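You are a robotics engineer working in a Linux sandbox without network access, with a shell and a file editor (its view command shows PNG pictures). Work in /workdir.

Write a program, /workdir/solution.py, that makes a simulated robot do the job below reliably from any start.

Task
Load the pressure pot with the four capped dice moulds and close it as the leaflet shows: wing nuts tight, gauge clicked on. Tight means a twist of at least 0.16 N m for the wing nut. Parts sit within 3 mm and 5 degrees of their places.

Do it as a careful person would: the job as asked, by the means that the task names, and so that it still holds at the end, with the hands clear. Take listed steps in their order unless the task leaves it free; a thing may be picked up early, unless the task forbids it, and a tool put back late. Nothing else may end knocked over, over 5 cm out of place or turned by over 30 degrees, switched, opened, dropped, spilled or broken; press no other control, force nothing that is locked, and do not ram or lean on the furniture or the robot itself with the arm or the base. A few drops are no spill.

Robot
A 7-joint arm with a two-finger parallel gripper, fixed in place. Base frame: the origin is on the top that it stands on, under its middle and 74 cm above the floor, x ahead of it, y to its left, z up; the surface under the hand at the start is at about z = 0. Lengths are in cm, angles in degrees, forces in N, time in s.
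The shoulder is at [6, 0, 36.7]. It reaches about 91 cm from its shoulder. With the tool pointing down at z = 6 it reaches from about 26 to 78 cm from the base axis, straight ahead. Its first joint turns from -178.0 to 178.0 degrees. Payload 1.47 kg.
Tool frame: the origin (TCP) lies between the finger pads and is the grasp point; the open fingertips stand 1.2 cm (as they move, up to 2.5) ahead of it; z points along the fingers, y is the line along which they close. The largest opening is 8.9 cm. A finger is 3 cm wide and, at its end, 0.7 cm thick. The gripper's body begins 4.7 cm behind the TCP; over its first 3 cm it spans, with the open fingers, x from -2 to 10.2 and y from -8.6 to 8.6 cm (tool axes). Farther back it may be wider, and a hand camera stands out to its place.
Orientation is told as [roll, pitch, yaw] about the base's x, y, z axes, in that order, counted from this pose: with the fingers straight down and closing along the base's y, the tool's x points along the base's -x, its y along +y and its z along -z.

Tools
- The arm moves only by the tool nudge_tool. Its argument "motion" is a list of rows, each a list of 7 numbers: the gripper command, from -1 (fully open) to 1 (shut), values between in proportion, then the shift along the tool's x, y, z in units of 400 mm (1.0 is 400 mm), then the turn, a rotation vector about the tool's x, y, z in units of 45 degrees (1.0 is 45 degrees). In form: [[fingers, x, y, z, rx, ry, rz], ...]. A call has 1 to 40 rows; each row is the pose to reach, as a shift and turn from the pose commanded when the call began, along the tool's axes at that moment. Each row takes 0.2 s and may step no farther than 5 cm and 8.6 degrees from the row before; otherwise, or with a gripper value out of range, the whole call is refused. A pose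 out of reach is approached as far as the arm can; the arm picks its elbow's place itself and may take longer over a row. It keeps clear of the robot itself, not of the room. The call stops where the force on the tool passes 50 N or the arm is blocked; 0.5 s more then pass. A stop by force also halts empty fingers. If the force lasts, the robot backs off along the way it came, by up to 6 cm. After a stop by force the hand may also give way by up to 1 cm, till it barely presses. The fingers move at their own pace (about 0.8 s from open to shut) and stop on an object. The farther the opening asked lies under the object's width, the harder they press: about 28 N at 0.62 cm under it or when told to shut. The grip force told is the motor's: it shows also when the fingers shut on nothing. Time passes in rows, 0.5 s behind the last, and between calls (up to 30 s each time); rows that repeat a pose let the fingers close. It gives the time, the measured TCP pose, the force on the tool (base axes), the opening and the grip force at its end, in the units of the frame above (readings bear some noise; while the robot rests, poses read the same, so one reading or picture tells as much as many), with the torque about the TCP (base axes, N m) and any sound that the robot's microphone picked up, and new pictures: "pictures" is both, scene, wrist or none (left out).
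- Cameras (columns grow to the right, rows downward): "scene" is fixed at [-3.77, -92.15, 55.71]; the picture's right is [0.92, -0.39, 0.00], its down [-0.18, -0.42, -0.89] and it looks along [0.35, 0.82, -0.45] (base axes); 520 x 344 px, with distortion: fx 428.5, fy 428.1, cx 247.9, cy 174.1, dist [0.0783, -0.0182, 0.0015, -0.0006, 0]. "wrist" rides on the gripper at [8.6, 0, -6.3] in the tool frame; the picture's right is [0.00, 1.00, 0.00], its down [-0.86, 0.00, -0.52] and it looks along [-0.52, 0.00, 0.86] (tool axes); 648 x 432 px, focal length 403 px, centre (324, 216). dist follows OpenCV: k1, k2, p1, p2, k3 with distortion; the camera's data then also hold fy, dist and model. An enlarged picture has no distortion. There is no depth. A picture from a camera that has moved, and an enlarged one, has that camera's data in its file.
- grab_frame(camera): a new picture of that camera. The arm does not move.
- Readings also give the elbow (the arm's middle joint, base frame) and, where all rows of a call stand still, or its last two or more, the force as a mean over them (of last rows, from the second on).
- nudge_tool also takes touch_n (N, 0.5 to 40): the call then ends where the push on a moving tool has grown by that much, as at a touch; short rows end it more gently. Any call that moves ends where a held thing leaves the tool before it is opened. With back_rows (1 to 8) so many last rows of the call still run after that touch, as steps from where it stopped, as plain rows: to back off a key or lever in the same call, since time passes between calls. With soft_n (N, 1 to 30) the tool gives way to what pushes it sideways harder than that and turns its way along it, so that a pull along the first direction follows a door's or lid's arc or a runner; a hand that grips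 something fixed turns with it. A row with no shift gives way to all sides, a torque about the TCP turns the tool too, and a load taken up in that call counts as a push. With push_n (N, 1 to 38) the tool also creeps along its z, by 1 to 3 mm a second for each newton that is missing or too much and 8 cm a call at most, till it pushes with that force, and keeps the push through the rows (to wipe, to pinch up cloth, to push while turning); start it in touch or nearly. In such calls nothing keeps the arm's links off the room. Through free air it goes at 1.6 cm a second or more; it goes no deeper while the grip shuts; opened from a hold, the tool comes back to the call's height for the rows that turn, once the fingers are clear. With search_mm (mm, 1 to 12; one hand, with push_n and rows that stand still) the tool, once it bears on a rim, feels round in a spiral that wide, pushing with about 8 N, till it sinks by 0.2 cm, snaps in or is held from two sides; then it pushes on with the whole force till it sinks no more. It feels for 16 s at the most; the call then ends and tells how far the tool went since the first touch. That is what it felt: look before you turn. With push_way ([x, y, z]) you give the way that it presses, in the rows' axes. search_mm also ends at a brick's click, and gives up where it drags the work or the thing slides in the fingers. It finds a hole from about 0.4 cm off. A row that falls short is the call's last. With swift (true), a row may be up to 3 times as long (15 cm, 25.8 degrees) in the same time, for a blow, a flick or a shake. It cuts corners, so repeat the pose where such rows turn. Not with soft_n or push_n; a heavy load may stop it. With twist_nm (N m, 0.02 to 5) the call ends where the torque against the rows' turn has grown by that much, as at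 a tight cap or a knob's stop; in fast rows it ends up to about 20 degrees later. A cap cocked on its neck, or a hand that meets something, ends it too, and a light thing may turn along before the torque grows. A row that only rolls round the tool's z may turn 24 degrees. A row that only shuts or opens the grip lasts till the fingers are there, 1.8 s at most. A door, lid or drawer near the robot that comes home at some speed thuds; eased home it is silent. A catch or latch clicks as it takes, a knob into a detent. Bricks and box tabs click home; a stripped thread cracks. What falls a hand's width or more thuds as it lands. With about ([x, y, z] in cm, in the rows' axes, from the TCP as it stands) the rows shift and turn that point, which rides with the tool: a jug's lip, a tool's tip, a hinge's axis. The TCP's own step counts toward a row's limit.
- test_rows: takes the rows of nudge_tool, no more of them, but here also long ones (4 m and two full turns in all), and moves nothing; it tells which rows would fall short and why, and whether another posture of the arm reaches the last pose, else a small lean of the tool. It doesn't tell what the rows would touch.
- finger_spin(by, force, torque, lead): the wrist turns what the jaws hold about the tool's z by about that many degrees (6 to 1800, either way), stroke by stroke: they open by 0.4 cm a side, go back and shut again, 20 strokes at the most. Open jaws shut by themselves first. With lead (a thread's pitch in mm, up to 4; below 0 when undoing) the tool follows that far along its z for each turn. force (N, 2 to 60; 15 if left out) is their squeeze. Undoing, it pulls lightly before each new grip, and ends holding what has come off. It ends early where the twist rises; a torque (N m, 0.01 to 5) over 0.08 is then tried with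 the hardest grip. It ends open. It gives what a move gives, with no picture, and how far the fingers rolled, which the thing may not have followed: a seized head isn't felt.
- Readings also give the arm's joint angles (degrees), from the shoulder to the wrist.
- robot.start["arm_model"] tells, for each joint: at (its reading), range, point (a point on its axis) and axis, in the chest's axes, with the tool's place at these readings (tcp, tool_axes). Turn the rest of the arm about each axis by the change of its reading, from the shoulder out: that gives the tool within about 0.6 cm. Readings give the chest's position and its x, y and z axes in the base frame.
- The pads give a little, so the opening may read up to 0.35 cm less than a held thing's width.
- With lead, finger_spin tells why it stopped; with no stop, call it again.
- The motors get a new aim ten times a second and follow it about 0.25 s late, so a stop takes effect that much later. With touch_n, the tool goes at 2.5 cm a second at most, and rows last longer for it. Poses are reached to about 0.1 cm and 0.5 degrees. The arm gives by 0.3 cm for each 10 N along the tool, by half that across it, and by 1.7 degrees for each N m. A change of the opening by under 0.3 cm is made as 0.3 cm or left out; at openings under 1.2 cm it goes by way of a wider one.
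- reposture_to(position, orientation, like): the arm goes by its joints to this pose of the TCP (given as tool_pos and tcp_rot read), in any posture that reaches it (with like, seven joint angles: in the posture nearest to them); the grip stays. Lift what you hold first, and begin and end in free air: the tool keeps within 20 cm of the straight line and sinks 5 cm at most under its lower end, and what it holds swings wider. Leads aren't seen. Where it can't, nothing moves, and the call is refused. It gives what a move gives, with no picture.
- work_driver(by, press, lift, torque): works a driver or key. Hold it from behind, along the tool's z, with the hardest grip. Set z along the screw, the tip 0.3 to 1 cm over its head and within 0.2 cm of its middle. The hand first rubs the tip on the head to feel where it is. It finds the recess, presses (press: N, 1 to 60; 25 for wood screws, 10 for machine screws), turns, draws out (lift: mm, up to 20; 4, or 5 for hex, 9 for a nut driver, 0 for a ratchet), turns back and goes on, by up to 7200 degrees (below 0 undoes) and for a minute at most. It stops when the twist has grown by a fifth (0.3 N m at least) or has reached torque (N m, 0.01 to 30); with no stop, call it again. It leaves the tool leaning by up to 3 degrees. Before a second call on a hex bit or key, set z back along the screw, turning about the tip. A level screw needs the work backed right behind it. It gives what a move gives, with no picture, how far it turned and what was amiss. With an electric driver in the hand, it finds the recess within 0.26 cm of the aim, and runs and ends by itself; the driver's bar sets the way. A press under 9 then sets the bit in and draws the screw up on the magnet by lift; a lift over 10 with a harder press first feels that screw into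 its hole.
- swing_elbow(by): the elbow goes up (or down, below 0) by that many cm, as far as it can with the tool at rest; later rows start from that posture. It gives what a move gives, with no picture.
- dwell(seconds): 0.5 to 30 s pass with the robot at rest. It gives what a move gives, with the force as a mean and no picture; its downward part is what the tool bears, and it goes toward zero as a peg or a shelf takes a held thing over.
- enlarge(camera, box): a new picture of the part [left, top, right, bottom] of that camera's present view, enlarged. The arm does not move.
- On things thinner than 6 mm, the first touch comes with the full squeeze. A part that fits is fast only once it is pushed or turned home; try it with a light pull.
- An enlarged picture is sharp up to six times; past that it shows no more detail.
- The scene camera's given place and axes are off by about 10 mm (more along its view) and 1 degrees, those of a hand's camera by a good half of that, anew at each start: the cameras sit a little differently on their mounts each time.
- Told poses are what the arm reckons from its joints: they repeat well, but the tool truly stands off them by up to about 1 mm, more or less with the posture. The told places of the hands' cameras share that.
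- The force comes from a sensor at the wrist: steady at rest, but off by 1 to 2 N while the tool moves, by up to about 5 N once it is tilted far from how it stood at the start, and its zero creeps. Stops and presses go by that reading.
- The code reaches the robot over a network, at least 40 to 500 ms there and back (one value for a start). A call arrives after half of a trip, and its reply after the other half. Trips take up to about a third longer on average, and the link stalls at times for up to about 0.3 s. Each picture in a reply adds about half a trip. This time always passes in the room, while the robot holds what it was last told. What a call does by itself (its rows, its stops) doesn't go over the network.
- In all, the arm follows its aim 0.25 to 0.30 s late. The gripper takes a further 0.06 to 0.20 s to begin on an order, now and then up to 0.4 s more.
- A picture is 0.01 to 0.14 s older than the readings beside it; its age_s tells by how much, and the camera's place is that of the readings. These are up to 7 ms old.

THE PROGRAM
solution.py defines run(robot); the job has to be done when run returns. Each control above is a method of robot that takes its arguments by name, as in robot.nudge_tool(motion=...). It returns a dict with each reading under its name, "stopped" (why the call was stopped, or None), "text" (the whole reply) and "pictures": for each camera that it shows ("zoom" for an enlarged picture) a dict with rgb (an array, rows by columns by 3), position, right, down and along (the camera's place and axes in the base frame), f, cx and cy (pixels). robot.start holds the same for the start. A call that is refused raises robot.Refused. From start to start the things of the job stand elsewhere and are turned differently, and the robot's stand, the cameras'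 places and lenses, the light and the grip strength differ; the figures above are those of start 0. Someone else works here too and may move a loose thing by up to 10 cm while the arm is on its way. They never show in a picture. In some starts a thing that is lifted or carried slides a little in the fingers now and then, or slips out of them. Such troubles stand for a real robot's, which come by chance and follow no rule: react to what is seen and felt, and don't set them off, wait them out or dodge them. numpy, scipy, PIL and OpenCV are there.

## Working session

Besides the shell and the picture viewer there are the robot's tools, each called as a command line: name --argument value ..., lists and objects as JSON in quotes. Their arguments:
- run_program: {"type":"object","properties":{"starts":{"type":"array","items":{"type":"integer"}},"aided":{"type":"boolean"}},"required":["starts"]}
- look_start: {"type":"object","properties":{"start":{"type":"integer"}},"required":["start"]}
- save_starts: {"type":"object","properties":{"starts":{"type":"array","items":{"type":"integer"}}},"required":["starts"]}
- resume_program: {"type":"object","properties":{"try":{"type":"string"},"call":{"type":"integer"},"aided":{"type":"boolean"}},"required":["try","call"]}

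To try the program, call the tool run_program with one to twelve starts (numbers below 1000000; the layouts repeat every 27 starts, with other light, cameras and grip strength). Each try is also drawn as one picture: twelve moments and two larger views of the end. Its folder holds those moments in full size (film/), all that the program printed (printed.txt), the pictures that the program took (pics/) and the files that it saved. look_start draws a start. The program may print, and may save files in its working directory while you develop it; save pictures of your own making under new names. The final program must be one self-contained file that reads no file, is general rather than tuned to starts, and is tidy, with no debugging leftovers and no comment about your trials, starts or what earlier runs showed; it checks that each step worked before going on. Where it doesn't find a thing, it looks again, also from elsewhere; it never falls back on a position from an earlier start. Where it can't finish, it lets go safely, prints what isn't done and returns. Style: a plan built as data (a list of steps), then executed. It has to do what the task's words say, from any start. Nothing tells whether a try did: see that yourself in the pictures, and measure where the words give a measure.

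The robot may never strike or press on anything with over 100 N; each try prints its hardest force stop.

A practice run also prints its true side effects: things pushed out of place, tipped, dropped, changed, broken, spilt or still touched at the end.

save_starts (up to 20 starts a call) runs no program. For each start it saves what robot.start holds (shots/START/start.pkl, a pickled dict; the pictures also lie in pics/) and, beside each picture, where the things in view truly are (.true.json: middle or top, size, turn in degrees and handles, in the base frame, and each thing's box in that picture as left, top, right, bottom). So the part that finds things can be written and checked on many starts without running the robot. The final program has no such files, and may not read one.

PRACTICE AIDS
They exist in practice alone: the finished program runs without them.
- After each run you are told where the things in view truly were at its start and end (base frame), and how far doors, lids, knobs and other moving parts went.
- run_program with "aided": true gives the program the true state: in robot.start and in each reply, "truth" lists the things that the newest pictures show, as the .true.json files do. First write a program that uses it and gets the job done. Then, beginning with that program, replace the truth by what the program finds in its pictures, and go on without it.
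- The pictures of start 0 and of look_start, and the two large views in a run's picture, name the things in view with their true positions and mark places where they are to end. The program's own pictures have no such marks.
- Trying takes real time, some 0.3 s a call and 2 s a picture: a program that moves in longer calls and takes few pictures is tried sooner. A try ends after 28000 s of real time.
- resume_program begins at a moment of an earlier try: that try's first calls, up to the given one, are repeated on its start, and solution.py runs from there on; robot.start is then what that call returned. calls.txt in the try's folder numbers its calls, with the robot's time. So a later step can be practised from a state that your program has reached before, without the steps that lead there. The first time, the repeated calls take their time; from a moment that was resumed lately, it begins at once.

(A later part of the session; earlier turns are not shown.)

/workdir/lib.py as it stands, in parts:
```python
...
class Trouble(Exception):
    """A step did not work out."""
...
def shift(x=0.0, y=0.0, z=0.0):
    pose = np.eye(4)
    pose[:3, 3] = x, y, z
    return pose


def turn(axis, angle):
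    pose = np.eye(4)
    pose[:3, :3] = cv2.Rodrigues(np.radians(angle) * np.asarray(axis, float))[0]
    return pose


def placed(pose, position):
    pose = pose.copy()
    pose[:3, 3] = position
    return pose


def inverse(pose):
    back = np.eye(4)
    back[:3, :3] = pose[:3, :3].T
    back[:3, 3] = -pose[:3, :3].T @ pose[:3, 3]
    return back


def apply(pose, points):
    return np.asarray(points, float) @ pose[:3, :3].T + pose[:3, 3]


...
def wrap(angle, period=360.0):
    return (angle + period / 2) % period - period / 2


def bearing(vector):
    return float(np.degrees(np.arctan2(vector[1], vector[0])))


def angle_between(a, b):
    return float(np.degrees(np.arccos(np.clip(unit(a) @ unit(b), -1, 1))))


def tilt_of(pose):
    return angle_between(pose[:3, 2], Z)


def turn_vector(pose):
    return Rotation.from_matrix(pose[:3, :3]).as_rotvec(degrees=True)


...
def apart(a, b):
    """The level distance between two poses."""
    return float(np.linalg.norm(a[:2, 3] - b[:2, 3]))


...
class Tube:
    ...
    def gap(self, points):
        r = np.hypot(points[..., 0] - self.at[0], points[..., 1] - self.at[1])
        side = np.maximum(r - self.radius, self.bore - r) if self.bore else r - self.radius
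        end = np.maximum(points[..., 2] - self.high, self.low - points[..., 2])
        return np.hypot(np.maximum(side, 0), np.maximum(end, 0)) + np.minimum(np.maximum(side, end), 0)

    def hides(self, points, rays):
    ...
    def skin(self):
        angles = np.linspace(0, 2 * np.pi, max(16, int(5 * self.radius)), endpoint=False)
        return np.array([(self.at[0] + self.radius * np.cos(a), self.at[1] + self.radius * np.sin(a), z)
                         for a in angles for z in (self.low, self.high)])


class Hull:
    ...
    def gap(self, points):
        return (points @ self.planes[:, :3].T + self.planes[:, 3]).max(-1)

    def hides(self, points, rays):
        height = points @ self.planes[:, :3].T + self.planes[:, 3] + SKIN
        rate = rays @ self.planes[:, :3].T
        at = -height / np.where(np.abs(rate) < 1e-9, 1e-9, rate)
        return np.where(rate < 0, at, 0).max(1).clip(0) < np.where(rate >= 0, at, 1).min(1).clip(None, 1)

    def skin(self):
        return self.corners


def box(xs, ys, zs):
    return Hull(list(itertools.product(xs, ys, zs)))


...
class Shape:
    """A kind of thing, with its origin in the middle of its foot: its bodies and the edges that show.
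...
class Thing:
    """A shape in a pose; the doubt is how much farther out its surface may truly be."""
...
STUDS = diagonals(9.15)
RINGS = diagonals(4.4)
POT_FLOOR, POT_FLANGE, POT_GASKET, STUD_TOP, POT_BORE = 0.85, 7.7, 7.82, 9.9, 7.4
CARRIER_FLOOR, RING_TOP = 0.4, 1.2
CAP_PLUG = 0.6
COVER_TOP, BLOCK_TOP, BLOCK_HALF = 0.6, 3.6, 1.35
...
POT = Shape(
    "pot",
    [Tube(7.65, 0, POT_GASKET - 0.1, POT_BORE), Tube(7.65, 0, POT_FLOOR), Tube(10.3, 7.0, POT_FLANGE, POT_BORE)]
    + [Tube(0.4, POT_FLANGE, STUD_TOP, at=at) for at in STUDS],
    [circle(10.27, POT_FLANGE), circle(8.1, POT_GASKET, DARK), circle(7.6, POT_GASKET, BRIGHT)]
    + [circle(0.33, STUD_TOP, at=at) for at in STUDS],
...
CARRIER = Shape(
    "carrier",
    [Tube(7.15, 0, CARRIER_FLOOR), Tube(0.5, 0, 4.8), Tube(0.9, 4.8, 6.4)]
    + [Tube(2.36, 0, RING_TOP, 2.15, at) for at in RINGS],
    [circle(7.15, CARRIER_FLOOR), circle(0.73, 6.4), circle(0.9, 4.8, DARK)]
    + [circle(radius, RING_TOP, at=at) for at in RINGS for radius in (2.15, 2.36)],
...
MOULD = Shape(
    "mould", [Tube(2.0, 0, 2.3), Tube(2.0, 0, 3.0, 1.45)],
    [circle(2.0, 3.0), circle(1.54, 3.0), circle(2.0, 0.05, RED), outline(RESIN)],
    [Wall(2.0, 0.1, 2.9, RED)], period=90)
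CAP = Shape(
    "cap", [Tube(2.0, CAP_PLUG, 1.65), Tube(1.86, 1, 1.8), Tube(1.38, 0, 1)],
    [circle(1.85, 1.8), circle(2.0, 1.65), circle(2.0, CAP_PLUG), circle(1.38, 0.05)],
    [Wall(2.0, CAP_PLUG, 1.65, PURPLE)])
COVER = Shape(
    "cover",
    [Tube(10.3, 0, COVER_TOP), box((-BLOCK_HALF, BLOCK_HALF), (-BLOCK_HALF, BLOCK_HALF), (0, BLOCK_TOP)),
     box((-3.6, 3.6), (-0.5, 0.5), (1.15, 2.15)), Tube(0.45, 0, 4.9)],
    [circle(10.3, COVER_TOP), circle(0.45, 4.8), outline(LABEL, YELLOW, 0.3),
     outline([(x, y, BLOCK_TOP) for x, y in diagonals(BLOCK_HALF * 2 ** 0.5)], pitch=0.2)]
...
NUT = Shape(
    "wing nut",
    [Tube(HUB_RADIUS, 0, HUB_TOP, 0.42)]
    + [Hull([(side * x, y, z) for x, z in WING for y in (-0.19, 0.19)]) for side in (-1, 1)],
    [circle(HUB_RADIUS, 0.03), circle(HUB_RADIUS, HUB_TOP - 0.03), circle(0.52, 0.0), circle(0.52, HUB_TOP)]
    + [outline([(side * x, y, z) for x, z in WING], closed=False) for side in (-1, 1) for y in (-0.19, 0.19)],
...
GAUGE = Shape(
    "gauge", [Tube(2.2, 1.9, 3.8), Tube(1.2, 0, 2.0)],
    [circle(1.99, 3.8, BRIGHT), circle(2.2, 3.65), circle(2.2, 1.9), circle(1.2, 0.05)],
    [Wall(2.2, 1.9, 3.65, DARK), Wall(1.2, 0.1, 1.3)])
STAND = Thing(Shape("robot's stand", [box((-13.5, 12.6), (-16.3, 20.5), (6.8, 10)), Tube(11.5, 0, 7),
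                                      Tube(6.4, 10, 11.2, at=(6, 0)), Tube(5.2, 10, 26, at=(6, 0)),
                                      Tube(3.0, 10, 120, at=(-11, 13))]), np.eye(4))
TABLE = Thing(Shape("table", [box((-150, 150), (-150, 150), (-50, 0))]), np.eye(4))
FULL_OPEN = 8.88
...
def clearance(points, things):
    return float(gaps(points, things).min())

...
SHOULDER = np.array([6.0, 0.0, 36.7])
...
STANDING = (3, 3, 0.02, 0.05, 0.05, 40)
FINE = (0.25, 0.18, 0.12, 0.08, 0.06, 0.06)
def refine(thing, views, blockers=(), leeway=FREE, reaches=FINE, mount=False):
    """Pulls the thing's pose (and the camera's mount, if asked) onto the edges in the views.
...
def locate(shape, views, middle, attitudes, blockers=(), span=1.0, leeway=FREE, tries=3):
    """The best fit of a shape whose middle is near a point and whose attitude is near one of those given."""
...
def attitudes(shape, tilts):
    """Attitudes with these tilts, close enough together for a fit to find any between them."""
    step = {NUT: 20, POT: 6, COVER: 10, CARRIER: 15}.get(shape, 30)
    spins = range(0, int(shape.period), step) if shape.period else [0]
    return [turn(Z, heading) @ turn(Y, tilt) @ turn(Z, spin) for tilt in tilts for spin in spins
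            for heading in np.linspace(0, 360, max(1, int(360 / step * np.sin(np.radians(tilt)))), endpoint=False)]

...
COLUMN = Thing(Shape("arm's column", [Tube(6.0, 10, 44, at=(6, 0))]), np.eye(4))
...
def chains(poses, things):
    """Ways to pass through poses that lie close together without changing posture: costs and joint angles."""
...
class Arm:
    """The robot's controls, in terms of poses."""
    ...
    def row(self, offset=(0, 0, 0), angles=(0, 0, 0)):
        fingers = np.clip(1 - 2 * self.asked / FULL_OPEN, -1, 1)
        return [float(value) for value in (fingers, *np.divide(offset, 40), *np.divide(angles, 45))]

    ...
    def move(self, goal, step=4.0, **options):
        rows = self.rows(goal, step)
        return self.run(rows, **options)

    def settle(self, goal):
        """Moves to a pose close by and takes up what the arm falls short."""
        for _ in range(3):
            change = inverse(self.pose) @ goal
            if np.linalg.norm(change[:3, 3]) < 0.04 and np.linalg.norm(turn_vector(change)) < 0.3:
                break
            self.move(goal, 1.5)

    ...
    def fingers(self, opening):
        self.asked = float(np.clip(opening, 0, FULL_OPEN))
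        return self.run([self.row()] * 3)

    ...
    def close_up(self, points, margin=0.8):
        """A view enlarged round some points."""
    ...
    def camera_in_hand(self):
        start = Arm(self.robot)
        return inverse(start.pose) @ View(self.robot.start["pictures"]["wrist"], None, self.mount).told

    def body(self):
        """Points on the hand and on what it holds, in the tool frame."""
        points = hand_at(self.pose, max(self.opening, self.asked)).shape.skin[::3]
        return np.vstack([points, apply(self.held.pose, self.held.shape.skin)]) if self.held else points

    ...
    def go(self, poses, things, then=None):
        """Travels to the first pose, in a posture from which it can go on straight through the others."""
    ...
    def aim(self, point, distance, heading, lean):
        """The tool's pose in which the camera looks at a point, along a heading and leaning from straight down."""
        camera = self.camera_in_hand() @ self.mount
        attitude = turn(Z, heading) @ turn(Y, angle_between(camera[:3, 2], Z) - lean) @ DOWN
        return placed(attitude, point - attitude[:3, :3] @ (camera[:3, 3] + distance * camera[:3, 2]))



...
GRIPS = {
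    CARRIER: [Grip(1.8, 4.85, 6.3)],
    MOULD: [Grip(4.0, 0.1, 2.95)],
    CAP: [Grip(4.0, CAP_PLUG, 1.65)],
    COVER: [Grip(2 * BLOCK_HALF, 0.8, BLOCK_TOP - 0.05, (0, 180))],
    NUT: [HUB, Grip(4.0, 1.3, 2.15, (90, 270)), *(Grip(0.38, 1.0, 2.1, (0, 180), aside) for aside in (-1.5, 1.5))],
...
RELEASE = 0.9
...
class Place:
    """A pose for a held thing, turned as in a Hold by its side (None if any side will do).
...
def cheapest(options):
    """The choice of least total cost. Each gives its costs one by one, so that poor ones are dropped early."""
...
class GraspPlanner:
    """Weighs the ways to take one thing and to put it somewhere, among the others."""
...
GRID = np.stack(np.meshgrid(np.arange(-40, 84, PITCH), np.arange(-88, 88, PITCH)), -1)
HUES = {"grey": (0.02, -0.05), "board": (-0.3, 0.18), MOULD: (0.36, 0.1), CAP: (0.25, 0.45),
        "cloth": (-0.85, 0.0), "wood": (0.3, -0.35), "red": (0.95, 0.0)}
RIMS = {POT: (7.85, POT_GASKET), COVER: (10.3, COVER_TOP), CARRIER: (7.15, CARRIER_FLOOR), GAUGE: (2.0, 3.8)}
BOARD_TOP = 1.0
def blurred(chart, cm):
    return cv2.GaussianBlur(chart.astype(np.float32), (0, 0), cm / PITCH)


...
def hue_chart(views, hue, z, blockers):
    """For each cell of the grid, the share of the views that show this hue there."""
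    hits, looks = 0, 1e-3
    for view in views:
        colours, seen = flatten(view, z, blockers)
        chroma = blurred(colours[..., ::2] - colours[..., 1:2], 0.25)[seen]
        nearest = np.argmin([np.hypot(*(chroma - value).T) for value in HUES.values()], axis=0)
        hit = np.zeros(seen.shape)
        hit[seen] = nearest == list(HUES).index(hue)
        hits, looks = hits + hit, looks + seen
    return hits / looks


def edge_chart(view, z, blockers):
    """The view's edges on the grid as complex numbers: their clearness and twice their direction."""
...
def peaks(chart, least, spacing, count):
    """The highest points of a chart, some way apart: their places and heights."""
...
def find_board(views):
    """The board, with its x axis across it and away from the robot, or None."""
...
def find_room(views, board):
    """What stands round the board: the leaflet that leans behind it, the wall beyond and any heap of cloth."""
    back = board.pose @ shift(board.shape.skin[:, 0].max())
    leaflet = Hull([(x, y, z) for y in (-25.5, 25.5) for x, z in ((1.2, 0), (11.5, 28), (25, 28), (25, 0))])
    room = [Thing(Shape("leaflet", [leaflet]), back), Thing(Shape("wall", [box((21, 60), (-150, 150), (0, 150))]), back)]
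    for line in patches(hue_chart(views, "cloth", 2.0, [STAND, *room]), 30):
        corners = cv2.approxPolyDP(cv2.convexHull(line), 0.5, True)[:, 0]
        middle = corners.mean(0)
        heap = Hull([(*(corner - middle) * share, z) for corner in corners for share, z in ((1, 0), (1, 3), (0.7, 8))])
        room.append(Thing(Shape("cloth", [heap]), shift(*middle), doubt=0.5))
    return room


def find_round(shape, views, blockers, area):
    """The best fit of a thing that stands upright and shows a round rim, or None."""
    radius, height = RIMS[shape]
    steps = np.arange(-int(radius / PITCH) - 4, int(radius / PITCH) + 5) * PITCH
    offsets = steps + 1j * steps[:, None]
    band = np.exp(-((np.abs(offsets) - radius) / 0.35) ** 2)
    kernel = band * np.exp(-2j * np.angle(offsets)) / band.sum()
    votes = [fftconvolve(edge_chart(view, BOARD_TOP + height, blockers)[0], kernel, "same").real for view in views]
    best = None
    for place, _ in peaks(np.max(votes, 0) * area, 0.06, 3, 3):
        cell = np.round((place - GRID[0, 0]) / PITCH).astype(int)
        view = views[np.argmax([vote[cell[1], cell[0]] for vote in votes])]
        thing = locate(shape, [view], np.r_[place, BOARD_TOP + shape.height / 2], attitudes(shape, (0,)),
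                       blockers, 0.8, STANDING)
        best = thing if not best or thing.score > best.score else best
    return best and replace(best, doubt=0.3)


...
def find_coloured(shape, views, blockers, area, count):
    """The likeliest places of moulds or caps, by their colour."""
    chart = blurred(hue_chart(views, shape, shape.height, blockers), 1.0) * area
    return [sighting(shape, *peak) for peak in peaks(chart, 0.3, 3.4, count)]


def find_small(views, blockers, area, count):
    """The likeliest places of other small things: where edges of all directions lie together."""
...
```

```bash
cd /workdir && python3 - <<'E'
s=open('src/g_find.py').read()
s=s.replace("((1, 0), (1, 3), (0.7, 8))","((1, 0), (1, 4), (0.65, 14))")
s=s.replace('''def find_round(shape, views, blockers, area):
    """The best fit of a thing that stands upright and shows a round rim, or None."""''','''def find_round(shape, views, blockers, area, level=BOARD_TOP):
    """The best fit of a thing that stands upright on a level and shows a round rim, or None."""''')
s=s.replace("edge_chart(view, BOARD_TOP + height, blockers)","edge_chart(view, level + height, blockers)").replace("np.r_[place, BOARD_TOP + shape.height / 2]","np.r_[place, level + shape.height / 2]")
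s=s.replace('''        hit = np.zeros(seen.shape)
        hit[seen] = nearest == list(HUES).index(hue)
        hits, looks = hits + hit, looks + seen
''','''        weight = seen / (1 + (np.linalg.norm(GRID - view.eye[:2], axis=2) / (0.5 * view.eye[2])) ** 4)
        looks = looks + weight
        weight[seen] *= nearest == list(HUES).index(hue)
        hits = hits + weight
''').replace("the share of the views that show this hue there.","the share of the views that show this hue there; steep ones count most.")
s=s.replace("blurred(hue_chart(views, shape, shape.height, blockers), 1.0) * area","blurred(hue_chart(views, shape, shape.height + 0.5, blockers), 1.3) * area").replace("peaks(chart, 0.3, 3.4, count)","peaks(chart, 0.2, 3.6, count)")
open('src/g_find.py','w').write(s)
E
cat > src/h_bench.py <<'E'


# ---------------------------------------------------------------- knowing where things are

GOOD_FIT = 0.42
HEADROOM = Thing(Shape("headroom", [box((-150, 150), (-150, 150), (0, 27))]), np.eye(4))
NUDGED = (0.3, 0.3, 0.1, 0.2, 0.2, 1.5)


def aligned(pose, like, period):
    """The pose turned about its axis by whole periods, to lie most like another."""
    angle = bearing(pose[:3, :3].T @ like[:3, 0])
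    return pose @ turn(Z, angle - (wrap(angle, period) if period else 0))


class Bench:
    """What is known of the things on the table, and the looking that keeps it true."""

    def __init__(self, arm, needed):
        self.arm = arm
        self.needed = needed
        self.board = None
        self.room = [TABLE, STAND]
        self.seated = {}
        self.loose = []
        self.false = []
        self.surveys = 0

    @property
    def pot(self):
        return self.seated["pot"]

    @property
    def anchor(self):
        """The part of the pot that shows best where it stands."""
        return self.seated.get("cover", self.pot)

    def things(self, *but):
        return [thing for thing in self.room + [*self.seated.values()] + self.loose if thing not in but]

    def carry_along(self, thing, pose):
        """Moves all seated parts with one of them."""
        change = pose @ inverse(thing.pose)
        for part in self.seated.values():
            part.pose = change @ part.pose

    def look(self, points, distance, earlier=(), leans=(8, 25, 40, 55), margin=1.5, through=()):
        """A view of some points from a free spot, well aside of the earlier views; None if there is no such spot."""
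        arm, things, middle = self.arm, self.things(), (points.min(0) + points.max(0)) / 2
        blockers = [thing for thing in things + [COLUMN] if thing not in through and thing is not TABLE]

        def costs(pose, lean):
            eye = (pose @ arm.camera_in_hand())[:3, 3]
            spread = min([40] + [angle_between(eye - middle, view.eye - middle) for view in earlier])
            yield (40 - spread) / 10 + lean / 80
            yield 6 * np.any([thing.hides(points, eye) for thing in blockers], axis=0).mean()
            yield 0 if clearance(apply(pose, arm.body()), things + [COLUMN]) > 2.5 else np.inf
            strains, ways = chains([pose], things)
            yield (strains / 3 + np.abs(ways[:, 0] - arm.joints).max(1, initial=0) / 120).min(initial=np.inf)

        aims = {(heading, lean): arm.aim(middle, distance, heading, lean) for heading in range(0, 360, 30) for lean in leans}
        for _ in range(4):
            key = cheapest([(key, costs(pose, key[1])) for key, pose in aims.items()])
            if key is None:
                break
            if arm.go([aims.pop(key)], things):
                return arm.close_up(points, margin)
        return None

    def looks(self, thing, count, distance=None, views=(), **options):
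        """So many views of a thing from different sides."""
        views, points = list(views), thing.skin[thing.shape.skin[:, 2] > 0.4 * thing.shape.height]
        distance = distance or 18 + thing.shape.radius
        through = [other for other in self.things() if other is thing or other.doubt and apart(other.pose, thing.pose) < 3]
        for _ in range(count):
            views += filter(None, [self.look(points, distance, views, through=through, **options)])
        return views

    def _sweep(self):
        """Views from high up, all round the robot."""
        views = []
        for azimuth in np.arange(-120, 81, 40) + (0, 20, 10, -10)[self.surveys % 4]:
            pose = self.arm.aim(apply(shift(SHOULDER[0]) @ turn(Z, azimuth), 37 * X), 58, azimuth + 180, 8)
            if self.arm.go([pose], self.things() + [HEADROOM] * (self.arm.pose[2, 3] > 30 or not self.board)):
                views.append(self.arm.view())
        return views

    def _chart_room(self, views):
        self.board = find_board(views) or self.board
        if not self.board:
            raise Trouble("the board is not in sight")
        self.room = [TABLE, STAND, self.board, *find_room(views, self.board)]
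        return self.board.gap(np.dstack([GRID, np.full(GRID.shape[:2], 0.5)])) < 20

    def _find_pot(self, views, area):
        """Finds the pot, and from close views of it how the camera truly sits on the hand."""
        shape, level = (self.anchor.shape, self.anchor.pose[2, 3]) if self.seated else (POT, BOARD_TOP)
        found = find_round(shape, views, self.room, area, level)
        if not found:
            raise Trouble("the pot is not in sight")
        if not self.seated:
            self.seated["pot"] = Thing(POT, aligned(found.pose, self.board.pose @ turn(Z, -90), POT.period))
        else:
            self.carry_along(self.anchor, aligned(found.pose, self.anchor.pose, 90))
        anchor = replace(self.anchor)
        close = self.looks(self.anchor, 4, 27, leans=(15, 35, 50), margin=50)
        blockers = self.things(self.anchor)
        refine(anchor, views + close, blockers, STANDING, (2, 0.6, 0.3, 0.3, *FINE), mount=self.surveys == 1)
        if self.surveys == 1:
            for x, y in STUDS[::2]:
                rim = apply(anchor.pose, [(0.8 * x, 0.8 * y, STUD_TOP), (x, y, POT_GASKET)])
                close += filter(None, [self.look(rim, 17, close[4:], (25, 40), 50, [self.pot])])
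            refine(anchor, views + close, blockers, NUDGED, mount=True)
        log("pot", anchor.pose[:3, 3], bearing(anchor.pose[:3, 0]), anchor.score, "mount", self.arm.mount[:3, 3], turn_vector(self.arm.mount))  # DEV
        if anchor.score < GOOD_FIT:
            if len(self.seated) == 1:
                self.seated.clear()
            raise Trouble("the pot is not clearly seen")
        self.carry_along(self.anchor, anchor.pose)
        return close

    def survey(self):
        """Looks the whole table over and notes anew where all things are."""
        self.surveys += 1
        views = self._sweep()
        self.room = [replace(thing, doubt=thing.doubt + 1) for thing in self.room] if self.board else self.room
        views += self._find_pot(views, self._chart_room(views))
        for end in (-1, 1):
            spot = apply(self.board.pose, [(-4, end * 44, BOARD_TOP)])
            views += filter(None, [self.look(spot, 48, leans=(8, 25), margin=100)])
        area = self._chart_room(views)
        self.loose = []
        missing = {shape: count - sum(part.shape is shape for part in self.seated.values())
                   for shape, count in self.needed.items()}
        for shape in (COVER, CARRIER, MOULD, CAP, GAUGE, NUT):
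            blockers = self.things(TABLE, self.board)
            free = area.copy()
            for thing in blockers:
                free[area] &= thing.gap(np.c_[GRID[area], np.full(area.sum(), 2.0)]) > 0.8
            for other, place in self.false:
                free &= (other is not shape) | (np.linalg.norm(GRID - place, axis=2) > 1.5)
            if missing[shape] and shape in RIMS:
                self.loose += filter(lambda thing: thing and thing.score > GOOD_FIT, [find_round(shape, views, blockers, free)])
            elif missing[shape] and shape in HUES:
                self.loose += find_coloured(shape, views, blockers, free, missing[shape])
            elif missing[shape]:
                self.loose += find_small(views, blockers, free, missing[shape])
        log("survey", [(t.shape.name[:3], *t.pose[:2, 3].round(0).astype(int).tolist(), round(float(t.score), 2)) for t in self.loose])  # DEV

    def fit(self, thing, views, span):
        """The thing's pose as the views show it, whichever way up it lies."""
        shape, blockers = thing.shape, self.things(thing, TABLE)
        blockers = [other for other in blockers if not other.doubt or apart(other.pose, thing.pose) > 3]
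        fits = [locate(shape, views, thing.middle, [thing.pose, *attitudes(shape, (0,))], blockers, span)]
        if fits[0].score < 0.68 and shape is not COVER:
            fits.append(locate(shape, views, thing.middle, attitudes(shape, (25, 50, 90, 120, 180)), blockers, span, tries=12))
        return max(fits, key=lambda fit: fit.score)

    def inspect(self, thing):
        """Looks closely at a loose thing and notes its pose; gives the views, or None if it is not there."""
        views = self.looks(thing, 2, margin=2.0)
        fit = self.fit(thing, views, 2.0) if views else thing
        log("inspect", thing.shape.name, len(views), fit.middle, "tilt", tilt_of(fit.pose), "score", fit.score, *truth(fit))  # DEV
        if not views or fit.score < GOOD_FIT:
            self.loose.remove(thing)
            self.false.append((thing.shape, thing.middle[:2]))
            return None
        thing.pose, thing.doubt, thing.score = fit.pose, 0.0, fit.score
        self.loose = [other for other in self.loose if other is thing or apart(other.pose, thing.pose) > 2.5]
        return views

    def free_spot(self, shape, near):
        """A place on the board with room all round it and in easy reach."""
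        half = self.board.shape.skin.max(0) - min(shape.radius + 1.5, 7)
        spots = apply(self.board.pose, [(x, y, BOARD_TOP) for x in np.arange(-half[0], half[0], 1.5)
                                        for y in np.arange(-half[1], half[1], 1.5)])
        room = np.min([thing.gap(spots + height * Z) for thing in self.things(TABLE, self.board) for height in (1, 7)], 0)
        reach = np.linalg.norm(spots[:, :2] - SHOULDER[:2], axis=1)
        cost = (np.maximum(shape.radius + 8 - room, 0) + np.maximum(np.abs(reach - 42) - 9, 0) / 2
                + np.linalg.norm(spots - near, axis=1) / 30)
        return shift(*spots[cost.argmin()])
E
cat > src/i_job.py <<'E'


# ---------------------------------------------------------------- the job

@dataclass
class Step:
    """A part to fit: the part that it goes on, its pose there, and how far above that pose the two first meet."""
    name: str
    shape: Shape
    base: str
    seat: np.ndarray
    entry: float
    fixing: str = "rest"


PLAN = [
    Step("carrier", CARRIER, "pot", shift(z=POT_FLOOR), POT_GASKET - POT_FLOOR),
    *(Step(f"mould {k}", MOULD, "carrier", shift(*at, CARRIER_FLOOR), RING_TOP - CARRIER_FLOOR)
      for k, at in enumerate(RINGS, 1)),
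    *(Step(f"cap {k}", CAP, f"mould {k}", shift(z=MOULD.height - CAP_PLUG), CAP_PLUG) for k in range(1, 5)),
    Step("cover", COVER, "pot", shift(z=POT_GASKET), STUD_TOP - POT_GASKET),
    *(Step(f"wing nut {k}", NUT, "pot", shift(*STUDS[stud], POT_GASKET + COVER_TOP), STUD_TOP - POT_GASKET - COVER_TOP, "screw")
      for k, stud in enumerate((0, 2, 1, 3), 1)),
    Step("gauge", GAUGE, "cover", shift(z=BLOCK_TOP), 1.3, "click"),
]
SQUEEZE = 0.8


class Job:
    def __init__(self, robot):
        self.arm = Arm(robot)
        self.bench = Bench(self.arm, {step.shape: sum(other.shape is step.shape for other in PLAN) for step in PLAN})

    def seat(self, step):
        return self.bench.seated[step.base].pose @ step.seat

    def rise(self, pose):
        """How far a thing has to be lifted from a pose to be in free air."""
        pot = self.bench.pot.pose
        return max(5.0, (pot[2, 3] + STUD_TOP + 1.5 - pose[2, 3]) * (apart(pose, pot) < 12))

    def seats(self, step):
        seat, screw = self.seat(step), step.fixing == "screw"
        return [Place(seat @ turn(Z, side), self.rise(seat), None if screw else side, 180 * screw)
                for side in (GRIPS[step.shape][0].sides if step.shape is COVER else range(0, 360, 15))]

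    def planner(self, thing):
        return GraspPlanner(thing, self.bench.things(thing), self.rise(thing.pose))

    def take(self, thing, grasp, views, then):
        """Picks a thing up, after a last look from just above it."""
        arm, bench, width = self.arm, self.bench, grasp.hold.grip.width
        arm.fingers(grasp.opening)
        if not arm.go(grasp.poses(thing), bench.things(), chains(then, bench.things(thing))[1][:8, 0]):
            raise Trouble("no way to it")
        last = [arm.close_up(thing.skin)]
        blockers = bench.things(thing, TABLE)
        seen = refine(replace(thing), last, blockers, NUDGED)
        log("hover", seen.pose[:3, 3] - thing.pose[:3, 3], seen.score, *truth(seen))  # DEV
        if seen.score < 0.6 * thing.score or apart(seen.pose, thing.pose) > 0.5:
            raise Trouble("it is no longer where it was")
        thing.pose = refine(seen, views + 2 * last, blockers).pose
        above, _, at = grasp.poses(thing)
        arm.move(placed(at, at[:3, 3] + 0.2 * grasp.way), touch_n=6)
        if not arm.reply["stopped"]:
            arm.move(at, 0.25, touch_n=5)
        if arm.reply["stopped"]:
            arm.move(above)
            raise Trouble("the fingers met something")
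        log("at", (inverse(arm.pose) @ at)[:3, 3], turn_vector(inverse(arm.pose) @ at))  # DEV
        arm.settle(at)
        arm.fingers(width - SQUEEZE)
        log("grip", arm.opening, arm.reply["grip_force"], arm.force, (inverse(arm.pose) @ at)[:3, 3])  # DEV
        if abs(arm.opening + 0.1 - width) > 0.35:
            arm.fingers(grasp.opening)
            arm.move(above)
            raise Trouble("the jaws did not close on it")
        arm.held = Thing(thing.shape, inverse(arm.pose) @ thing.pose)
        bench.loose.remove(thing)
        arm.move(shift(z=0.6) @ at, 0.3)
        arm.move(above, 2.0)
        log("lifted", arm.opening, arm.force, arm.reply["stopped"])  # DEV

    def in_hand(self, view):
        """Notes from a view how the held thing lies in the fingers."""
        arm = self.arm
        thing = refine(Thing(arm.held.shape, arm.pose @ arm.held.pose), [view], (), (0.3, 0.3, 0.15, 2, 2, 5))
        change = inverse(arm.pose) @ thing.pose
        log("in hand", change[:3, 3], "was", arm.held.pose[:3, 3], turn_vector(inverse(arm.held.pose) @ change), thing.score, *truth(thing))  # DEV
        arm.held.pose = change
        return thing

    def put(self, step, grasp, place):
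        arm, bench = self.arm, self.bench
        poses = place.poses(grasp.hold)
        if not arm.go(poses, bench.things()):
            raise Trouble("no way to its place")
        spin = inverse(self.seat(step)) @ place.pose @ turn(Z, -grasp.side)
        for height in (place.rise, step.entry + 0.9):
            arm.move(shift(z=height) @ self.seat(step) @ spin @ inverse(arm.held.pose), touch_n=8)
            view = arm.view()
            held = self.in_hand(view)
            anchor = bench.anchor
            seen = refine(replace(anchor), [view], bench.things(anchor, TABLE) + [held], NUDGED)
            log("anchor", seen.pose[:3, 3] - anchor.pose[:3, 3], turn_vector(seen.pose @ inverse(anchor.pose)), seen.score, *truth(seen))  # DEV
            if step.shape is not COVER:
                bench.carry_along(anchor, seen.pose)
        goal = self.seat(step) @ spin @ inverse(arm.held.pose)
        arm.settle(shift(z=step.entry + 0.4) @ goal)
        arm.move(shift(z=-0.3) @ goal, max(0.1, step.entry / 30), touch_n=4)
        log("down", (arm.pose - goal)[:3, 3], arm.force, arm.reply["torque"], arm.reply["stopped"], arm.reply.get("sound"))  # DEV
        if arm.pose[2, 3] - goal[2, 3] > 0.25:
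            arm.run([arm.row()] * 10, push_n=10, search_mm=4, push_way=(arm.pose[:3, :3].T @ -Z).tolist())
            log("search", (arm.pose - goal)[:3, 3], arm.force, arm.reply["text"])  # DEV
        thing = Thing(step.shape, aligned(arm.pose @ arm.held.pose, self.seat(step), step.shape.period))
        arm.fingers(grasp.hold.grip.width + RELEASE)
        arm.held = None
        bench.seated[step.name] = thing
        arm.move(shift(z=place.rise) @ arm.pose, 2.0)
        arm.fingers(FULL_OPEN)
        return thing

    def check(self, step, thing):
        bench = self.bench
        views = bench.looks(thing, 2, leans=(8, 20, 30), margin=50)
        anchor = bench.anchor
        if anchor is not thing:
            seen = refine(replace(anchor), views, bench.things(anchor, TABLE), NUDGED)
            bench.carry_along(anchor, seen.pose)
        refine(thing, views, bench.things(thing, TABLE), (0.5, 0.5, 0.3, 5, 5, 10))
        off = inverse(self.seat(step)) @ thing.pose
        log("check", step.name, off[:3, 3], turn_vector(off), thing.score, *truth(thing))  # DEV

    def do(self, step):
        bench = self.bench
        thing = next(thing for thing in bench.loose if thing.shape is step.shape)
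        self.arm.fingers(FULL_OPEN)
        views = bench.inspect(thing)
        grasp, place = self.planner(thing).grasp(self.seats(step), GRIPS[step.shape][:1], 21 if step.shape in (MOULD, CAP) else 1)
        self.take(thing, grasp, views, place.poses(grasp.hold))
        self.check(step, self.put(step, grasp, place))
E
cat > src/DEBUG.py <<'E'


import pickle, time
_T0 = time.time()
_TRUTH = []
_CALLS = [0]
_NAMES = {'mould carrier': CARRIER, 'dice mould': MOULD, 'mould cap': CAP, 'pot cover': COVER, 'wing nut': NUT, 'pressure gauge': GAUGE, 'pressure pot': POT}
_LOG = open('log.txt', 'w') if __name__ != 'lib' else None
def _fmt(x):
    if isinstance(x, np.ndarray): return '[' + ' '.join(f'{v:.2f}' for v in x.ravel()) + ']'
    if isinstance(x, float): return f'{x:.2f}'
    return str(x)
def log(*a):
    print(f"#{_CALLS[0]} {time.time()-_T0:.0f}s", *map(_fmt, a), file=_LOG, flush=True)
def truth(thing):
    c = [t for t in _TRUTH if _NAMES.get(t['name']) is thing.shape]
    if not c: return ()
    t = min(c, key=lambda t: np.linalg.norm(thing.middle - t['centre']))
    return ('| err', thing.middle - t['centre'], 'tilt', t['tilt'], 'yawerr', float(wrap(bearing(thing.pose[:3, 0]) - t['yaw'], thing.shape.period or 1e-9)))
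class Spy:
    def __init__(self, robot): self._r = robot; self.start = robot.start; self.Refused = robot.Refused
    def __getattr__(self, name):
        def call(**k):
            _CALLS[0] += 1
            try: r = getattr(self._r, name)(**k)
            except self.Refused as e:
                log('REFUSED', name, str(e)[:200]); raise
            if name in ('grab_frame', 'enlarge') and 'truth' in r: _TRUTH[:] = r['truth']
            if r.get('stopped') and 'as much as was asked' not in r['stopped']: log('STOPPED', name, r['stopped'])
            if r.get('would fall short'): log('SHORT', str(r['would fall short'])[:300])
            for line in r.get('text', '').split('\n'):
                if 'sound' in line.lower() or 'heard' in line.lower(): log('SOUND', line[:200])
            return r
        return call
E
cat > build.sh <<'E'
#!/bin/bash
# lib.py = all sources + debug; solution.py = lib + experiment file, or (no argument) the final program without DEV lines
cd /workdir; cat src/[a-z]_*.py src/DEBUG.py > lib.py
if [ -n "$1" ]; then cat lib.py "$1" > solution.py; else cat src/[a-z]_*.py | grep -v '# DEV$' > solution.py; fi
E
cat > x1.py <<'E'

def run(robot):
    job = Job(Spy(robot))
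    job.bench.survey()
    for step in PLAN[:10]:
        log('=====', step.name)
        job.do(step)
        pickle.dump(dict(mount=job.arm.mount, seated={k: t.pose for k, t in job.bench.seated.items()}, calls=_CALLS[0]), open(f'state_{step.name}.pkl', 'wb'))
E
./build.sh x1.py; python3 -c "import lib"
```

```text
(no output)
```

run_program --starts '[0]' --aided true

```text
start 0: the program crashed; ended at 0 s after 0 calls; force stops 0; side effects: none; picture: runs/010_start0/film.png
truly, at the start (base frame, cm): mould carrier middle [22.5, 21.0, 4.2], turned -90.0 degrees; dice mould middle [18.5, 39.5, 2.5], turned 90.0 degrees; mould cap middle [37.5, 39.5, 1.9], turned 90.0 degrees; dice mould middle [18.5, 32.1, 2.5], turned 90.0 degrees; mould cap middle [33.7, 46.9, 0.9], turned 66.0 degrees; dice mould middle [26.0, 39.5, 2.5], turned 90.0 degrees; mould cap middle [44.7, 34.1, 1.9], turned -40.0 degrees; dice mould middle [28.2, 33.4, 2.5], turned 135.0 degrees; mould cap middle [41.1, 2.6, 1.9], turned -138.0 degrees; pot cover middle [42.8, -37.9, 3.5], turned 91.0 degrees; wing nut middle [9.1, -14.2, 1.1], turned 66.0 degrees; wing nut middle [24.7, -34.6, 2.1], turned -49.0 degrees; wing nut middle [8.3, -26.2, 1.1], turned 103.0 degrees; wing nut middle [20.4, -42.9, 2.1], turned -58.0 degrees; pressure gauge middle [33.6, -17.0, 2.9], turned 106.0 degrees; pressure pot middle [26.5, 0.0, 6.0], turned -90.0 degrees
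truly, at the end (base frame, cm): mould carrier middle [22.5, 21.0, 4.2], turned -90.0 degrees; dice mould middle [18.5, 39.5, 2.5], turned 90.0 degrees; mould cap middle [37.5, 39.5, 1.9], turned 90.0 degrees; dice mould middle [18.5, 32.1, 2.5], turned 90.0 degrees; mould cap middle [33.7, 46.9, 0.9], turned 66.0 degrees; dice mould middle [26.0, 39.5, 2.5], turned 90.0 degrees; mould cap middle [44.7, 34.1, 1.9], turned -40.0 degrees; dice mould middle [28.2, 33.4, 2.5], turned 135.0 degrees; mould cap middle [41.1, 2.6, 1.9], turned -138.0 degrees; pot cover middle [42.8, -37.9, 3.5], turned 91.0 degrees; wing nut middle [9.1, -14.2, 1.1], turned 66.0 degrees; wing nut middle [24.7, -34.6, 2.1], turned -49.0 degrees; wing nut middle [8.3, -26.2, 1.1], turned 103.0 degrees; wing nut middle [20.4, -42.9, 2.1], turned -58.0 degrees; pressure gauge middle [33.6, -17.0, 2.9], turned 106.0 degrees; pressure pot middle [26.5, 0.0, 6.0], turned -90.0 degrees
Traceback (most recent call last):
  File "solution.py", line 1534, in run
    job.bench.survey()
    ~~~~~~~~~~~~~~~~^^
  File "solution.py", line 1299, in survey
    views = self._sweep()
  File "solution.py", line 1258, in _sweep
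    if self.arm.go([pose], self.things() + [HEADROOM] * (self.arm.pose[2, 3] > 30 or not self.board)):
                                           ~~~~~~~~~~~^~~~~~~~~~~~~~~~~~~~~~~~~~~~~~~~~~~~~~~~~~~~~~
TypeError: can't multiply sequence by non-int of type 'numpy.bool'
```

```bash
cd /workdir && sed -i 's/\[HEADROOM\] \* (self.arm.pose\[2, 3\] > 30 or not self.board)/[HEADROOM] * (not self.board)/' src/h_bench.py && ./build.sh x1.py; wc -l src/*; python3 -m pyflakes solution.py 2>&1 | head
```

```text
   34 src/DEBUG.py
   96 src/a_head.py
  290 src/b_shapes.py
   66 src/c_kin.py
  189 src/d_fit.py
  219 src/e_arm.py
  183 src/f_grasp.py
  131 src/g_find.py
  181 src/h_bench.py
  141 src/i_job.py
 1530 total
python3.13: No module named pyflakes
```

run_program --starts '[0]' --aided true

```text
start 0: the program crashed; ended at 577 s after 256 calls; force stops 0; side effects: none; picture: runs/011_start0/film.png
truly, at the start (base frame, cm): mould carrier middle [22.5, 21.0, 4.2], turned -90.0 degrees; dice mould middle [18.5, 39.5, 2.5], turned 90.0 degrees; mould cap middle [37.5, 39.5, 1.9], turned 90.0 degrees; dice mould middle [18.5, 32.1, 2.5], turned 90.0 degrees; mould cap middle [33.7, 46.9, 0.9], turned 66.0 degrees; dice mould middle [26.0, 39.5, 2.5], turned 90.0 degrees; mould cap middle [44.7, 34.1, 1.9], turned -40.0 degrees; dice mould middle [28.2, 33.4, 2.5], turned 135.0 degrees; mould cap middle [41.1, 2.6, 1.9], turned -138.0 degrees; pot cover middle [42.8, -37.9, 3.5], turned 91.0 degrees; wing nut middle [9.1, -14.2, 1.1], turned 66.0 degrees; wing nut middle [24.7, -34.6, 2.1], turned -49.0 degrees; wing nut middle [8.3, -26.2, 1.1], turned 103.0 degrees; wing nut middle [20.4, -42.9, 2.1], turned -58.0 degrees; pressure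 gauge middle [33.6, -17.0, 2.9], turned 106.0 degrees; pressure pot middle [26.5, 0.0, 6.0], turned -90.0 degrees
truly, at the end (base frame, cm): mould carrier middle [26.4, 0.2, 5.1], turned -74.0 degrees; dice mould middle [22.5, 2.4, 3.8], turned 8.0 degrees; mould cap middle [37.5, 39.5, 1.9], turned 90.0 degrees; dice mould middle [28.6, 4.1, 3.8], turned -79.0 degrees; mould cap middle [33.7, 46.9, 0.9], turned 66.0 degrees; dice mould middle [30.3, -1.9, 3.8], turned -75.0 degrees; mould cap middle [44.7, 34.1, 1.9], turned -40.0 degrees; mould cap middle [41.1, 2.6, 1.9], turned -138.0 degrees; pot cover middle [42.8, -37.9, 3.5], turned 91.0 degrees; wing nut middle [9.1, -14.2, 1.1], turned 66.0 degrees; wing nut middle [24.7, -34.6, 2.1], turned -49.0 degrees; wing nut middle [8.3, -26.2, 1.1], turned 103.0 degrees; wing nut middle [20.4, -42.9, 2.1], turned -58.0 degrees; pressure gauge middle [33.6, -17.0, 2.9], turned 106.0 degrees; pot leaflet middle [59.4, 3.4, 13.3], turned -89.0 degrees; blue carrying board middle [30.0, 0.0, 0.5], turned -90.0 degrees
Traceback (most recent call last):
  File "solution.py", line 1537, in run
    job.do(step)
    ~~~~~~^^^^^^
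  File "solution.py", line 1494, in do
    grasp, place = self.planner(thing).grasp(self.seats(step), GRIPS[step.shape][:1], 21 if step.shape in (MOULD, CAP) else 1)
    ^^^^^^^^^^^^
TypeError: cannot unpack non-iterable NoneType object
```

```bash
cd /workdir; cat $(ls -d runs/* | tail -1)/log.txt
```

```text
#23 36s REFUSED reposture_to it found no way there; nothing moved
#30 50s pot [26.53 0.09 1.00] -89.84 0.68 mount [-0.38 0.25 0.50] [-0.05 -0.65 0.08]
#34 78s survey [('cov', 43, -38, 0.77), ('car', 23, 21, 0.57), ('mou', 26, 40, 0.62), ('mou', 19, 32, 0.61), ('mou', 19, 40, 0.61), ('mou', 28, 34, 0.59), ('cap', 45, 34, 0.76), ('cap', 38, 40, 0.75), ('cap', 41, 3, 0.74), ('cap', 34, 47, 0.73), ('gau', 34, -17, 0.72), ('win', 20, -43, 0.66), ('win', 25, -34, 0.62), ('win', 10, -14, 0.49), ('win', 8, -26, 0.48)]
#34 78s ===== carrier
#40 100s inspect carrier 2 [22.53 21.09 4.25] tilt 0.82 score 0.54 | err [0.03 0.09 0.05] tilt 0 yawerr 0.40
#46 115s hover [-0.02 -0.14 -0.01] 0.47 | err [0.01 -0.05 0.05] tilt 0 yawerr 0.05
#48 118s at [0.04 0.09 -0.01] [-0.18 -0.05 -0.03]
#51 121s grip 1.80 21.30 [0.50 -0.30 0.00] [-0.00 0.02 -0.01]
#53 125s lifted 1.80 [0.30 0.00 -1.20] None
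#59 133s in hand [0.02 -0.07 7.32] was [-0.02 -0.01 7.44] [-0.21 0.45 -0.53] 0.40 | err [-0.04 -0.05 0.03] tilt 1 yawerr -0.40
#59 133s anchor [-0.04 -0.07 0.02] [0.01 0.03 0.15] 0.57 | err [-0.00 0.02 -0.03] tilt 0 yawerr 0.32
#61 136s in hand [-0.01 -0.08 7.30] was [0.02 -0.07 7.32] [0.24 0.37 0.04] 0.42 | err [-0.02 -0.06 0.02] tilt 0 yawerr -0.76
#61 136s anchor [0.02 0.01 0.02] [0.08 -0.02 0.20] 0.55 | err [0.02 0.02 -0.01] tilt 0 yawerr 0.52
#64 147s down [0.08 0.08 0.12] [0.20 -1.10 1.40] [0.08, 0.14, -0.05] stopped in row 33: the force on the tool changed by as much as was asked; the commanded pose now lies on the row's line, as far along as the tool got None
#73 159s check carrier [-0.18 0.05 0.08] [0.33 0.45 1.16] 0.50 | err [0.01 0.02 -0.01] tilt 0 yawerr -0.24
#73 159s ===== mould 1
#78 167s inspect mould 2 [26.04 39.52 2.62] tilt 1.32 score 0.70 | err [0.04 0.02 0.12] tilt 0 yawerr 0.30
#84 187s hover [0.04 0.08 0.02] 0.71 | err [0.08 0.09 0.14] tilt 0 yawerr 0.27
#86 190s at [0.01 -0.03 0.01] [-0.35 -0.38 0.27]
#90 194s grip 3.84 26.40 [0.20 0.00 0.10] [-0.06 -0.05 -0.08]
#92 197s lifted 3.84 [0.20 0.00 -0.60] None
#98 208s in hand [0.12 0.02 4.30] was [0.29 -0.05 4.13] [-0.85 0.68 -0.05] 0.62 | err [0.09 -0.21 0.01] tilt 2 yawerr -1.52
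#98 208s anchor [-0.02 -0.01 0.05] [0.03 0.00 0.51] 0.68 | err [-0.04 0.06 -0.03] tilt 0 yawerr 0.10
#100 213s in hand [0.02 0.04 4.35] was [0.12 0.02 4.30] [0.15 0.58 0.09] 0.59 | err [0.19 -0.21 -0.05] tilt 1 yawerr -1.45
#100 214s anchor [-0.03 0.04 0.02] [0.01 0.00 0.00] 0.55 | err [-0.07 0.09 -0.02] tilt 0 yawerr 0.10
#104 219s down [-0.02 0.02 0.68] [0.10 0.00 -0.50] [0.0, 0.03, 0.0] stopped in row 8: the force on the tool changed by as much as was asked; the commanded pose now lies on the row's line, as far along as the tool got None
#105 240s search [1.10 -0.62 0.24] [0.40 2.70 5.50] clock: 240.5
tool_pos: [30.24, -2.86, 6.87]
tcp_rot: [0.3, -9.8, -43.9]
contact_force: [0.4, 2.7, 5.5]
mean force: [0.76, -1.87, 7.47]
torque: [0.01, -0.05, 0.03]
gripper_width: 3.84
grip_force: 26.2
joint angles: [28.4, 16.5, -16.7, 153.4, 147.3, -6.0, 88.8]
elbow: [18.28, 4.88, 63.39]
joints allow a turn about the tool's z of: [120.0, -330.0]
the tool went since the first touch: [1.1, -0.62, -0.41]
chest position: [0.01, 0.0, 36.69]
chest axes: [[1.0, 0.0, 0.0001], [0.0, 1.0, 0.0], [-0.0001, 0.0, 1.0]]
#114 255s check mould 1 [0.54 0.92 0.13] [-4.94 0.30 2.27] 0.21 | err [0.58 -0.52 0.18] tilt 0 yawerr -1.31
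#114 255s ===== mould 2
#120 264s inspect mould 2 [18.52 32.11 2.60] tilt 0.94 score 0.69 | err [0.02 0.01 0.10] tilt 0 yawerr 0.36
#125 283s hover [-0.05 0.03 0.01] 0.78 | err [-0.02 0.04 0.11] tilt 0 yawerr 0.32
#127 286s at [0.03 -0.06 0.01] [-0.25 -0.01 0.03]
#131 289s grip 3.84 26.30 [0.60 -1.10 3.60] [0.00 0.08 0.01]
#133 293s lifted 3.84 [0.40 -0.10 -0.70] None
#135 298s REFUSED reposture_to it found no way there; nothing moved
#143 312s in hand [0.05 -0.01 4.41] was [0.32 0.09 4.22] [-0.95 -0.51 0.06] 0.54 | err [0.26 0.16 -0.01] tilt 2 yawerr 0.37
#143 312s anchor [0.04 -0.03 -0.02] [-0.04 0.08 -0.38] 0.68 | err [0.04 0.04 -0.03] tilt 0 yawerr -0.11
#145 319s in hand [-0.07 -0.03 4.43] was [0.05 -0.01 4.41] [-1.00 0.20 -0.45] 0.52 | err [0.26 0.21 0.03] tilt 1 yawerr -0.07
#145 319s anchor [-0.04 -0.02 0.04] [-0.00 0.02 0.00] 0.49 | err [-0.01 0.02 0.00] tilt 0 yawerr -0.11
#149 327s down [0.04 -0.03 0.58] [0.60 0.10 0.00] [0.02, 0.04, 0.02] stopped in row 10: the force on the tool changed by as much as was asked; the commanded pose now lies on the row's line, as far along as the tool got None
#150 332s STOPPED nudge_tool stopped in row 10: it sank and bears again, or is held from two sides; the commanded pose is now the measured one
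#150 332s search [-0.05 0.10 -0.13] [0.00 -0.80 2.40] clock: 334.4
tool_pos: [28.88, 3.0, 6.66]
tcp_rot: [-1.3, -10.3, 46.8]
contact_force: [0.0, -0.8, 2.4]
mean force: [0.27, 1.08, 6.76]
torque: [-0.01, -0.01, -0.01]
gripper_width: 3.84
grip_force: 26.7
joint angles: [-6.2, 10.9, 23.0, 160.4, 131.0, -0.1, 18.4]
elbow: [16.39, 0.91, 64.6]
joints allow a turn about the tool's z of: [210.0, -210.0]
the tool went since the first touch: [-0.19, 0.02, -0.55]
chest position: [0.01, 0.0, 36.69]
chest axes: [[1.0, 0.0, 0.0], [0.0, 1.0, 0.0], [0.0, 0.0, 1.0]]
stopped in row 10: it sank and bears again, or is held from two sides; the commanded pose is now the measured one
#159 344s check mould 2 [0.06 -0.46 -0.00] [-2.95 -1.71 0.32] 0.50 | err [-0.02 0.07 0.07] tilt 0 yawerr -0.55
#159 344s ===== mould 3
#164 352s inspect mould 2 [18.54 39.52 2.57] tilt 0.83 score 0.81 | err [0.04 0.02 0.07] tilt 0 yawerr 0.09
#170 377s hover [-0.07 0.06 0.02] 0.79 | err [-0.02 0.08 0.10] tilt 0 yawerr 0.06
#172 379s at [-0.03 -0.08 -0.06] [0.21 0.10 -0.08]
#176 383s grip 3.84 26.40 [-0.90 -0.30 2.60] [-0.03 0.03 0.11]
#178 386s lifted 3.84 [0.40 0.10 -0.60] None
#180 391s REFUSED reposture_to it found no way there; nothing moved
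#183 396s REFUSED reposture_to it found no way there; nothing moved
#185 400s REFUSED reposture_to it found no way there; nothing moved
#194 420s in hand [0.12 -0.11 4.42] was [0.29 0.06 4.32] [-0.66 0.16 0.12] 0.58 | err [-0.03 0.18 0.09] tilt 1 yawerr 0.16
#194 420s anchor [0.07 0.01 0.05] [0.03 -0.00 0.49] 0.62 | err [0.05 0.06 -0.00] tilt 0 yawerr 0.43
#196 425s in hand [0.04 -0.16 4.46] was [0.12 -0.11 4.42] [-0.16 0.36 0.16] 0.47 | err [-0.15 0.29 0.01] tilt 1 yawerr 0.81
#196 425s anchor [0.01 -0.06 0.03] [-0.02 0.00 0.00] 0.45 | err [0.06 0.00 0.03] tilt 0 yawerr 0.43
#200 431s down [-0.02 0.02 0.69] [0.00 -0.20 0.30] [-0.01, 0.07, 0.03] stopped in row 7: the force on the tool changed by as much as was asked; the commanded pose now lies on the row's line, as far along as the tool got None
#201 443s STOPPED nudge_tool stopped in row 10: it sank and bears again, or is held from two sides; the commanded pose is now the measured one
#201 443s search [-0.72 -0.22 0.13] [0.40 0.10 0.90] clock: 450.3
tool_pos: [23.01, 2.33, 6.96]
tcp_rot: [-1.8, -9.6, 136.8]
contact_force: [0.4, 0.1, 0.9]
mean force: [-0.54, 0.25, 7.02]
torque: [0.0, 0.1, 0.03]
gripper_width: 3.84
grip_force: 26.4
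joint angles: [-58.4, 30.7, 70.1, 161.6, 119.3, -23.0, -67.3]
elbow: [18.8, -11.5, 60.99]
joints allow a turn about the tool's z of: [110.0, 0.0]
the tool went since the first touch: [-0.7, -0.24, -0.54]
chest position: [0.01, 0.0, 36.69]
chest axes: [[1.0, 0.0, 0.0], [0.0, 1.0, 0.0], [0.0, 0.0, 1.0]]
stopped in row 10: it sank and bears again, or is held from two sides; the commanded pose is now the measured one
#207 450s REFUSED reposture_to it found no way there; nothing moved
#208 451s REFUSED reposture_to it found no way there; nothing moved
#211 454s check mould 3 [0.48 -0.64 -0.20] [6.32 -3.65 -1.03] 0.39 | err [-0.23 0.33 -0.46] tilt 9 yawerr -1.32
#211 454s ===== mould 4
#216 461s inspect mould 2 [28.19 33.44 2.64] tilt 0.70 score 0.71 | err [-0.01 0.04 0.14] tilt 0 yawerr -0.63
#222 485s hover [-0.01 -0.00 -0.01] 0.82 | err [-0.02 0.04 0.13] tilt 0 yawerr -0.59
#224 488s at [0.02 -0.02 -0.04] [0.13 -0.15 -0.10]
#226 491s grip 3.84 26.60 [0.40 -0.90 2.40] [-0.06 0.05 0.12]
#228 494s lifted 3.84 [0.40 0.00 -0.70] None
#234 508s in hand [0.03 -0.09 4.54] was [0.24 0.04 4.33] [-0.48 0.34 -0.06] 0.60 | err [-0.21 -0.15 -0.04] tilt 0 yawerr -0.37
#234 508s anchor [0.01 -0.01 0.00] [0.01 -0.07 0.13] 0.65 | err [-0.01 0.08 -0.03] tilt 0 yawerr -0.10
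#236 514s in hand [-0.14 -0.04 4.61] was [0.03 -0.09 4.54] [-0.67 0.78 0.04] 0.65 | err [-0.28 -0.22 -0.06] tilt 1 yawerr 0.02
#236 514s anchor [0.02 -0.04 0.03] [-0.01 -0.01 -0.00] 0.55 | err [0.01 0.04 -0.00] tilt 0 yawerr -0.10
#240 522s down [-0.00 -0.02 0.71] [0.50 -0.30 0.50] [0.02, 0.1, 0.02] stopped in row 8: the force on the tool changed by as much as was asked; the commanded pose now lies on the row's line, as far along as the tool got None
#241 554s search [0.02 0.05 0.67] [-1.90 -1.50 9.00] clock: 546.2
tool_pos: [24.08, -2.4, 7.54]
tcp_rot: [-0.2, -7.5, -135.0]
contact_force: [-1.9, -1.5, 9.0]
mean force: [0.7, -0.05, 7.59]
torque: [0.01, 0.1, 0.03]
gripper_width: 3.84
grip_force: 26.8
joint angles: [61.3, 39.4, -76.6, 162.1, -108.6, -33.9, 52.6]
elbow: [19.91, 14.69, 58.6]
joints allow a turn about the tool's z of: [130.0, -300.0]
the tool went since the first touch: [-0.01, 0.09, -0.03]
chest position: [0.01, 0.0, 36.69]
chest axes: [[1.0, 0.0, 0.0001], [0.0, 1.0, 0.0], [-0.0001, 0.0, 1.0]]
#249 568s check mould 4 [-0.04 0.06 0.46] [1.20 -1.93 -0.60] 0.16 | err [-0.39 0.42 -0.12] tilt 26 yawerr 4.87
#249 568s ===== cap 1
#256 582s inspect cap 2 [44.71 34.19 2.02] tilt 1.95 score 0.62 | err [0.01 0.09 0.12] tilt 0 yawerr 0.00
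```

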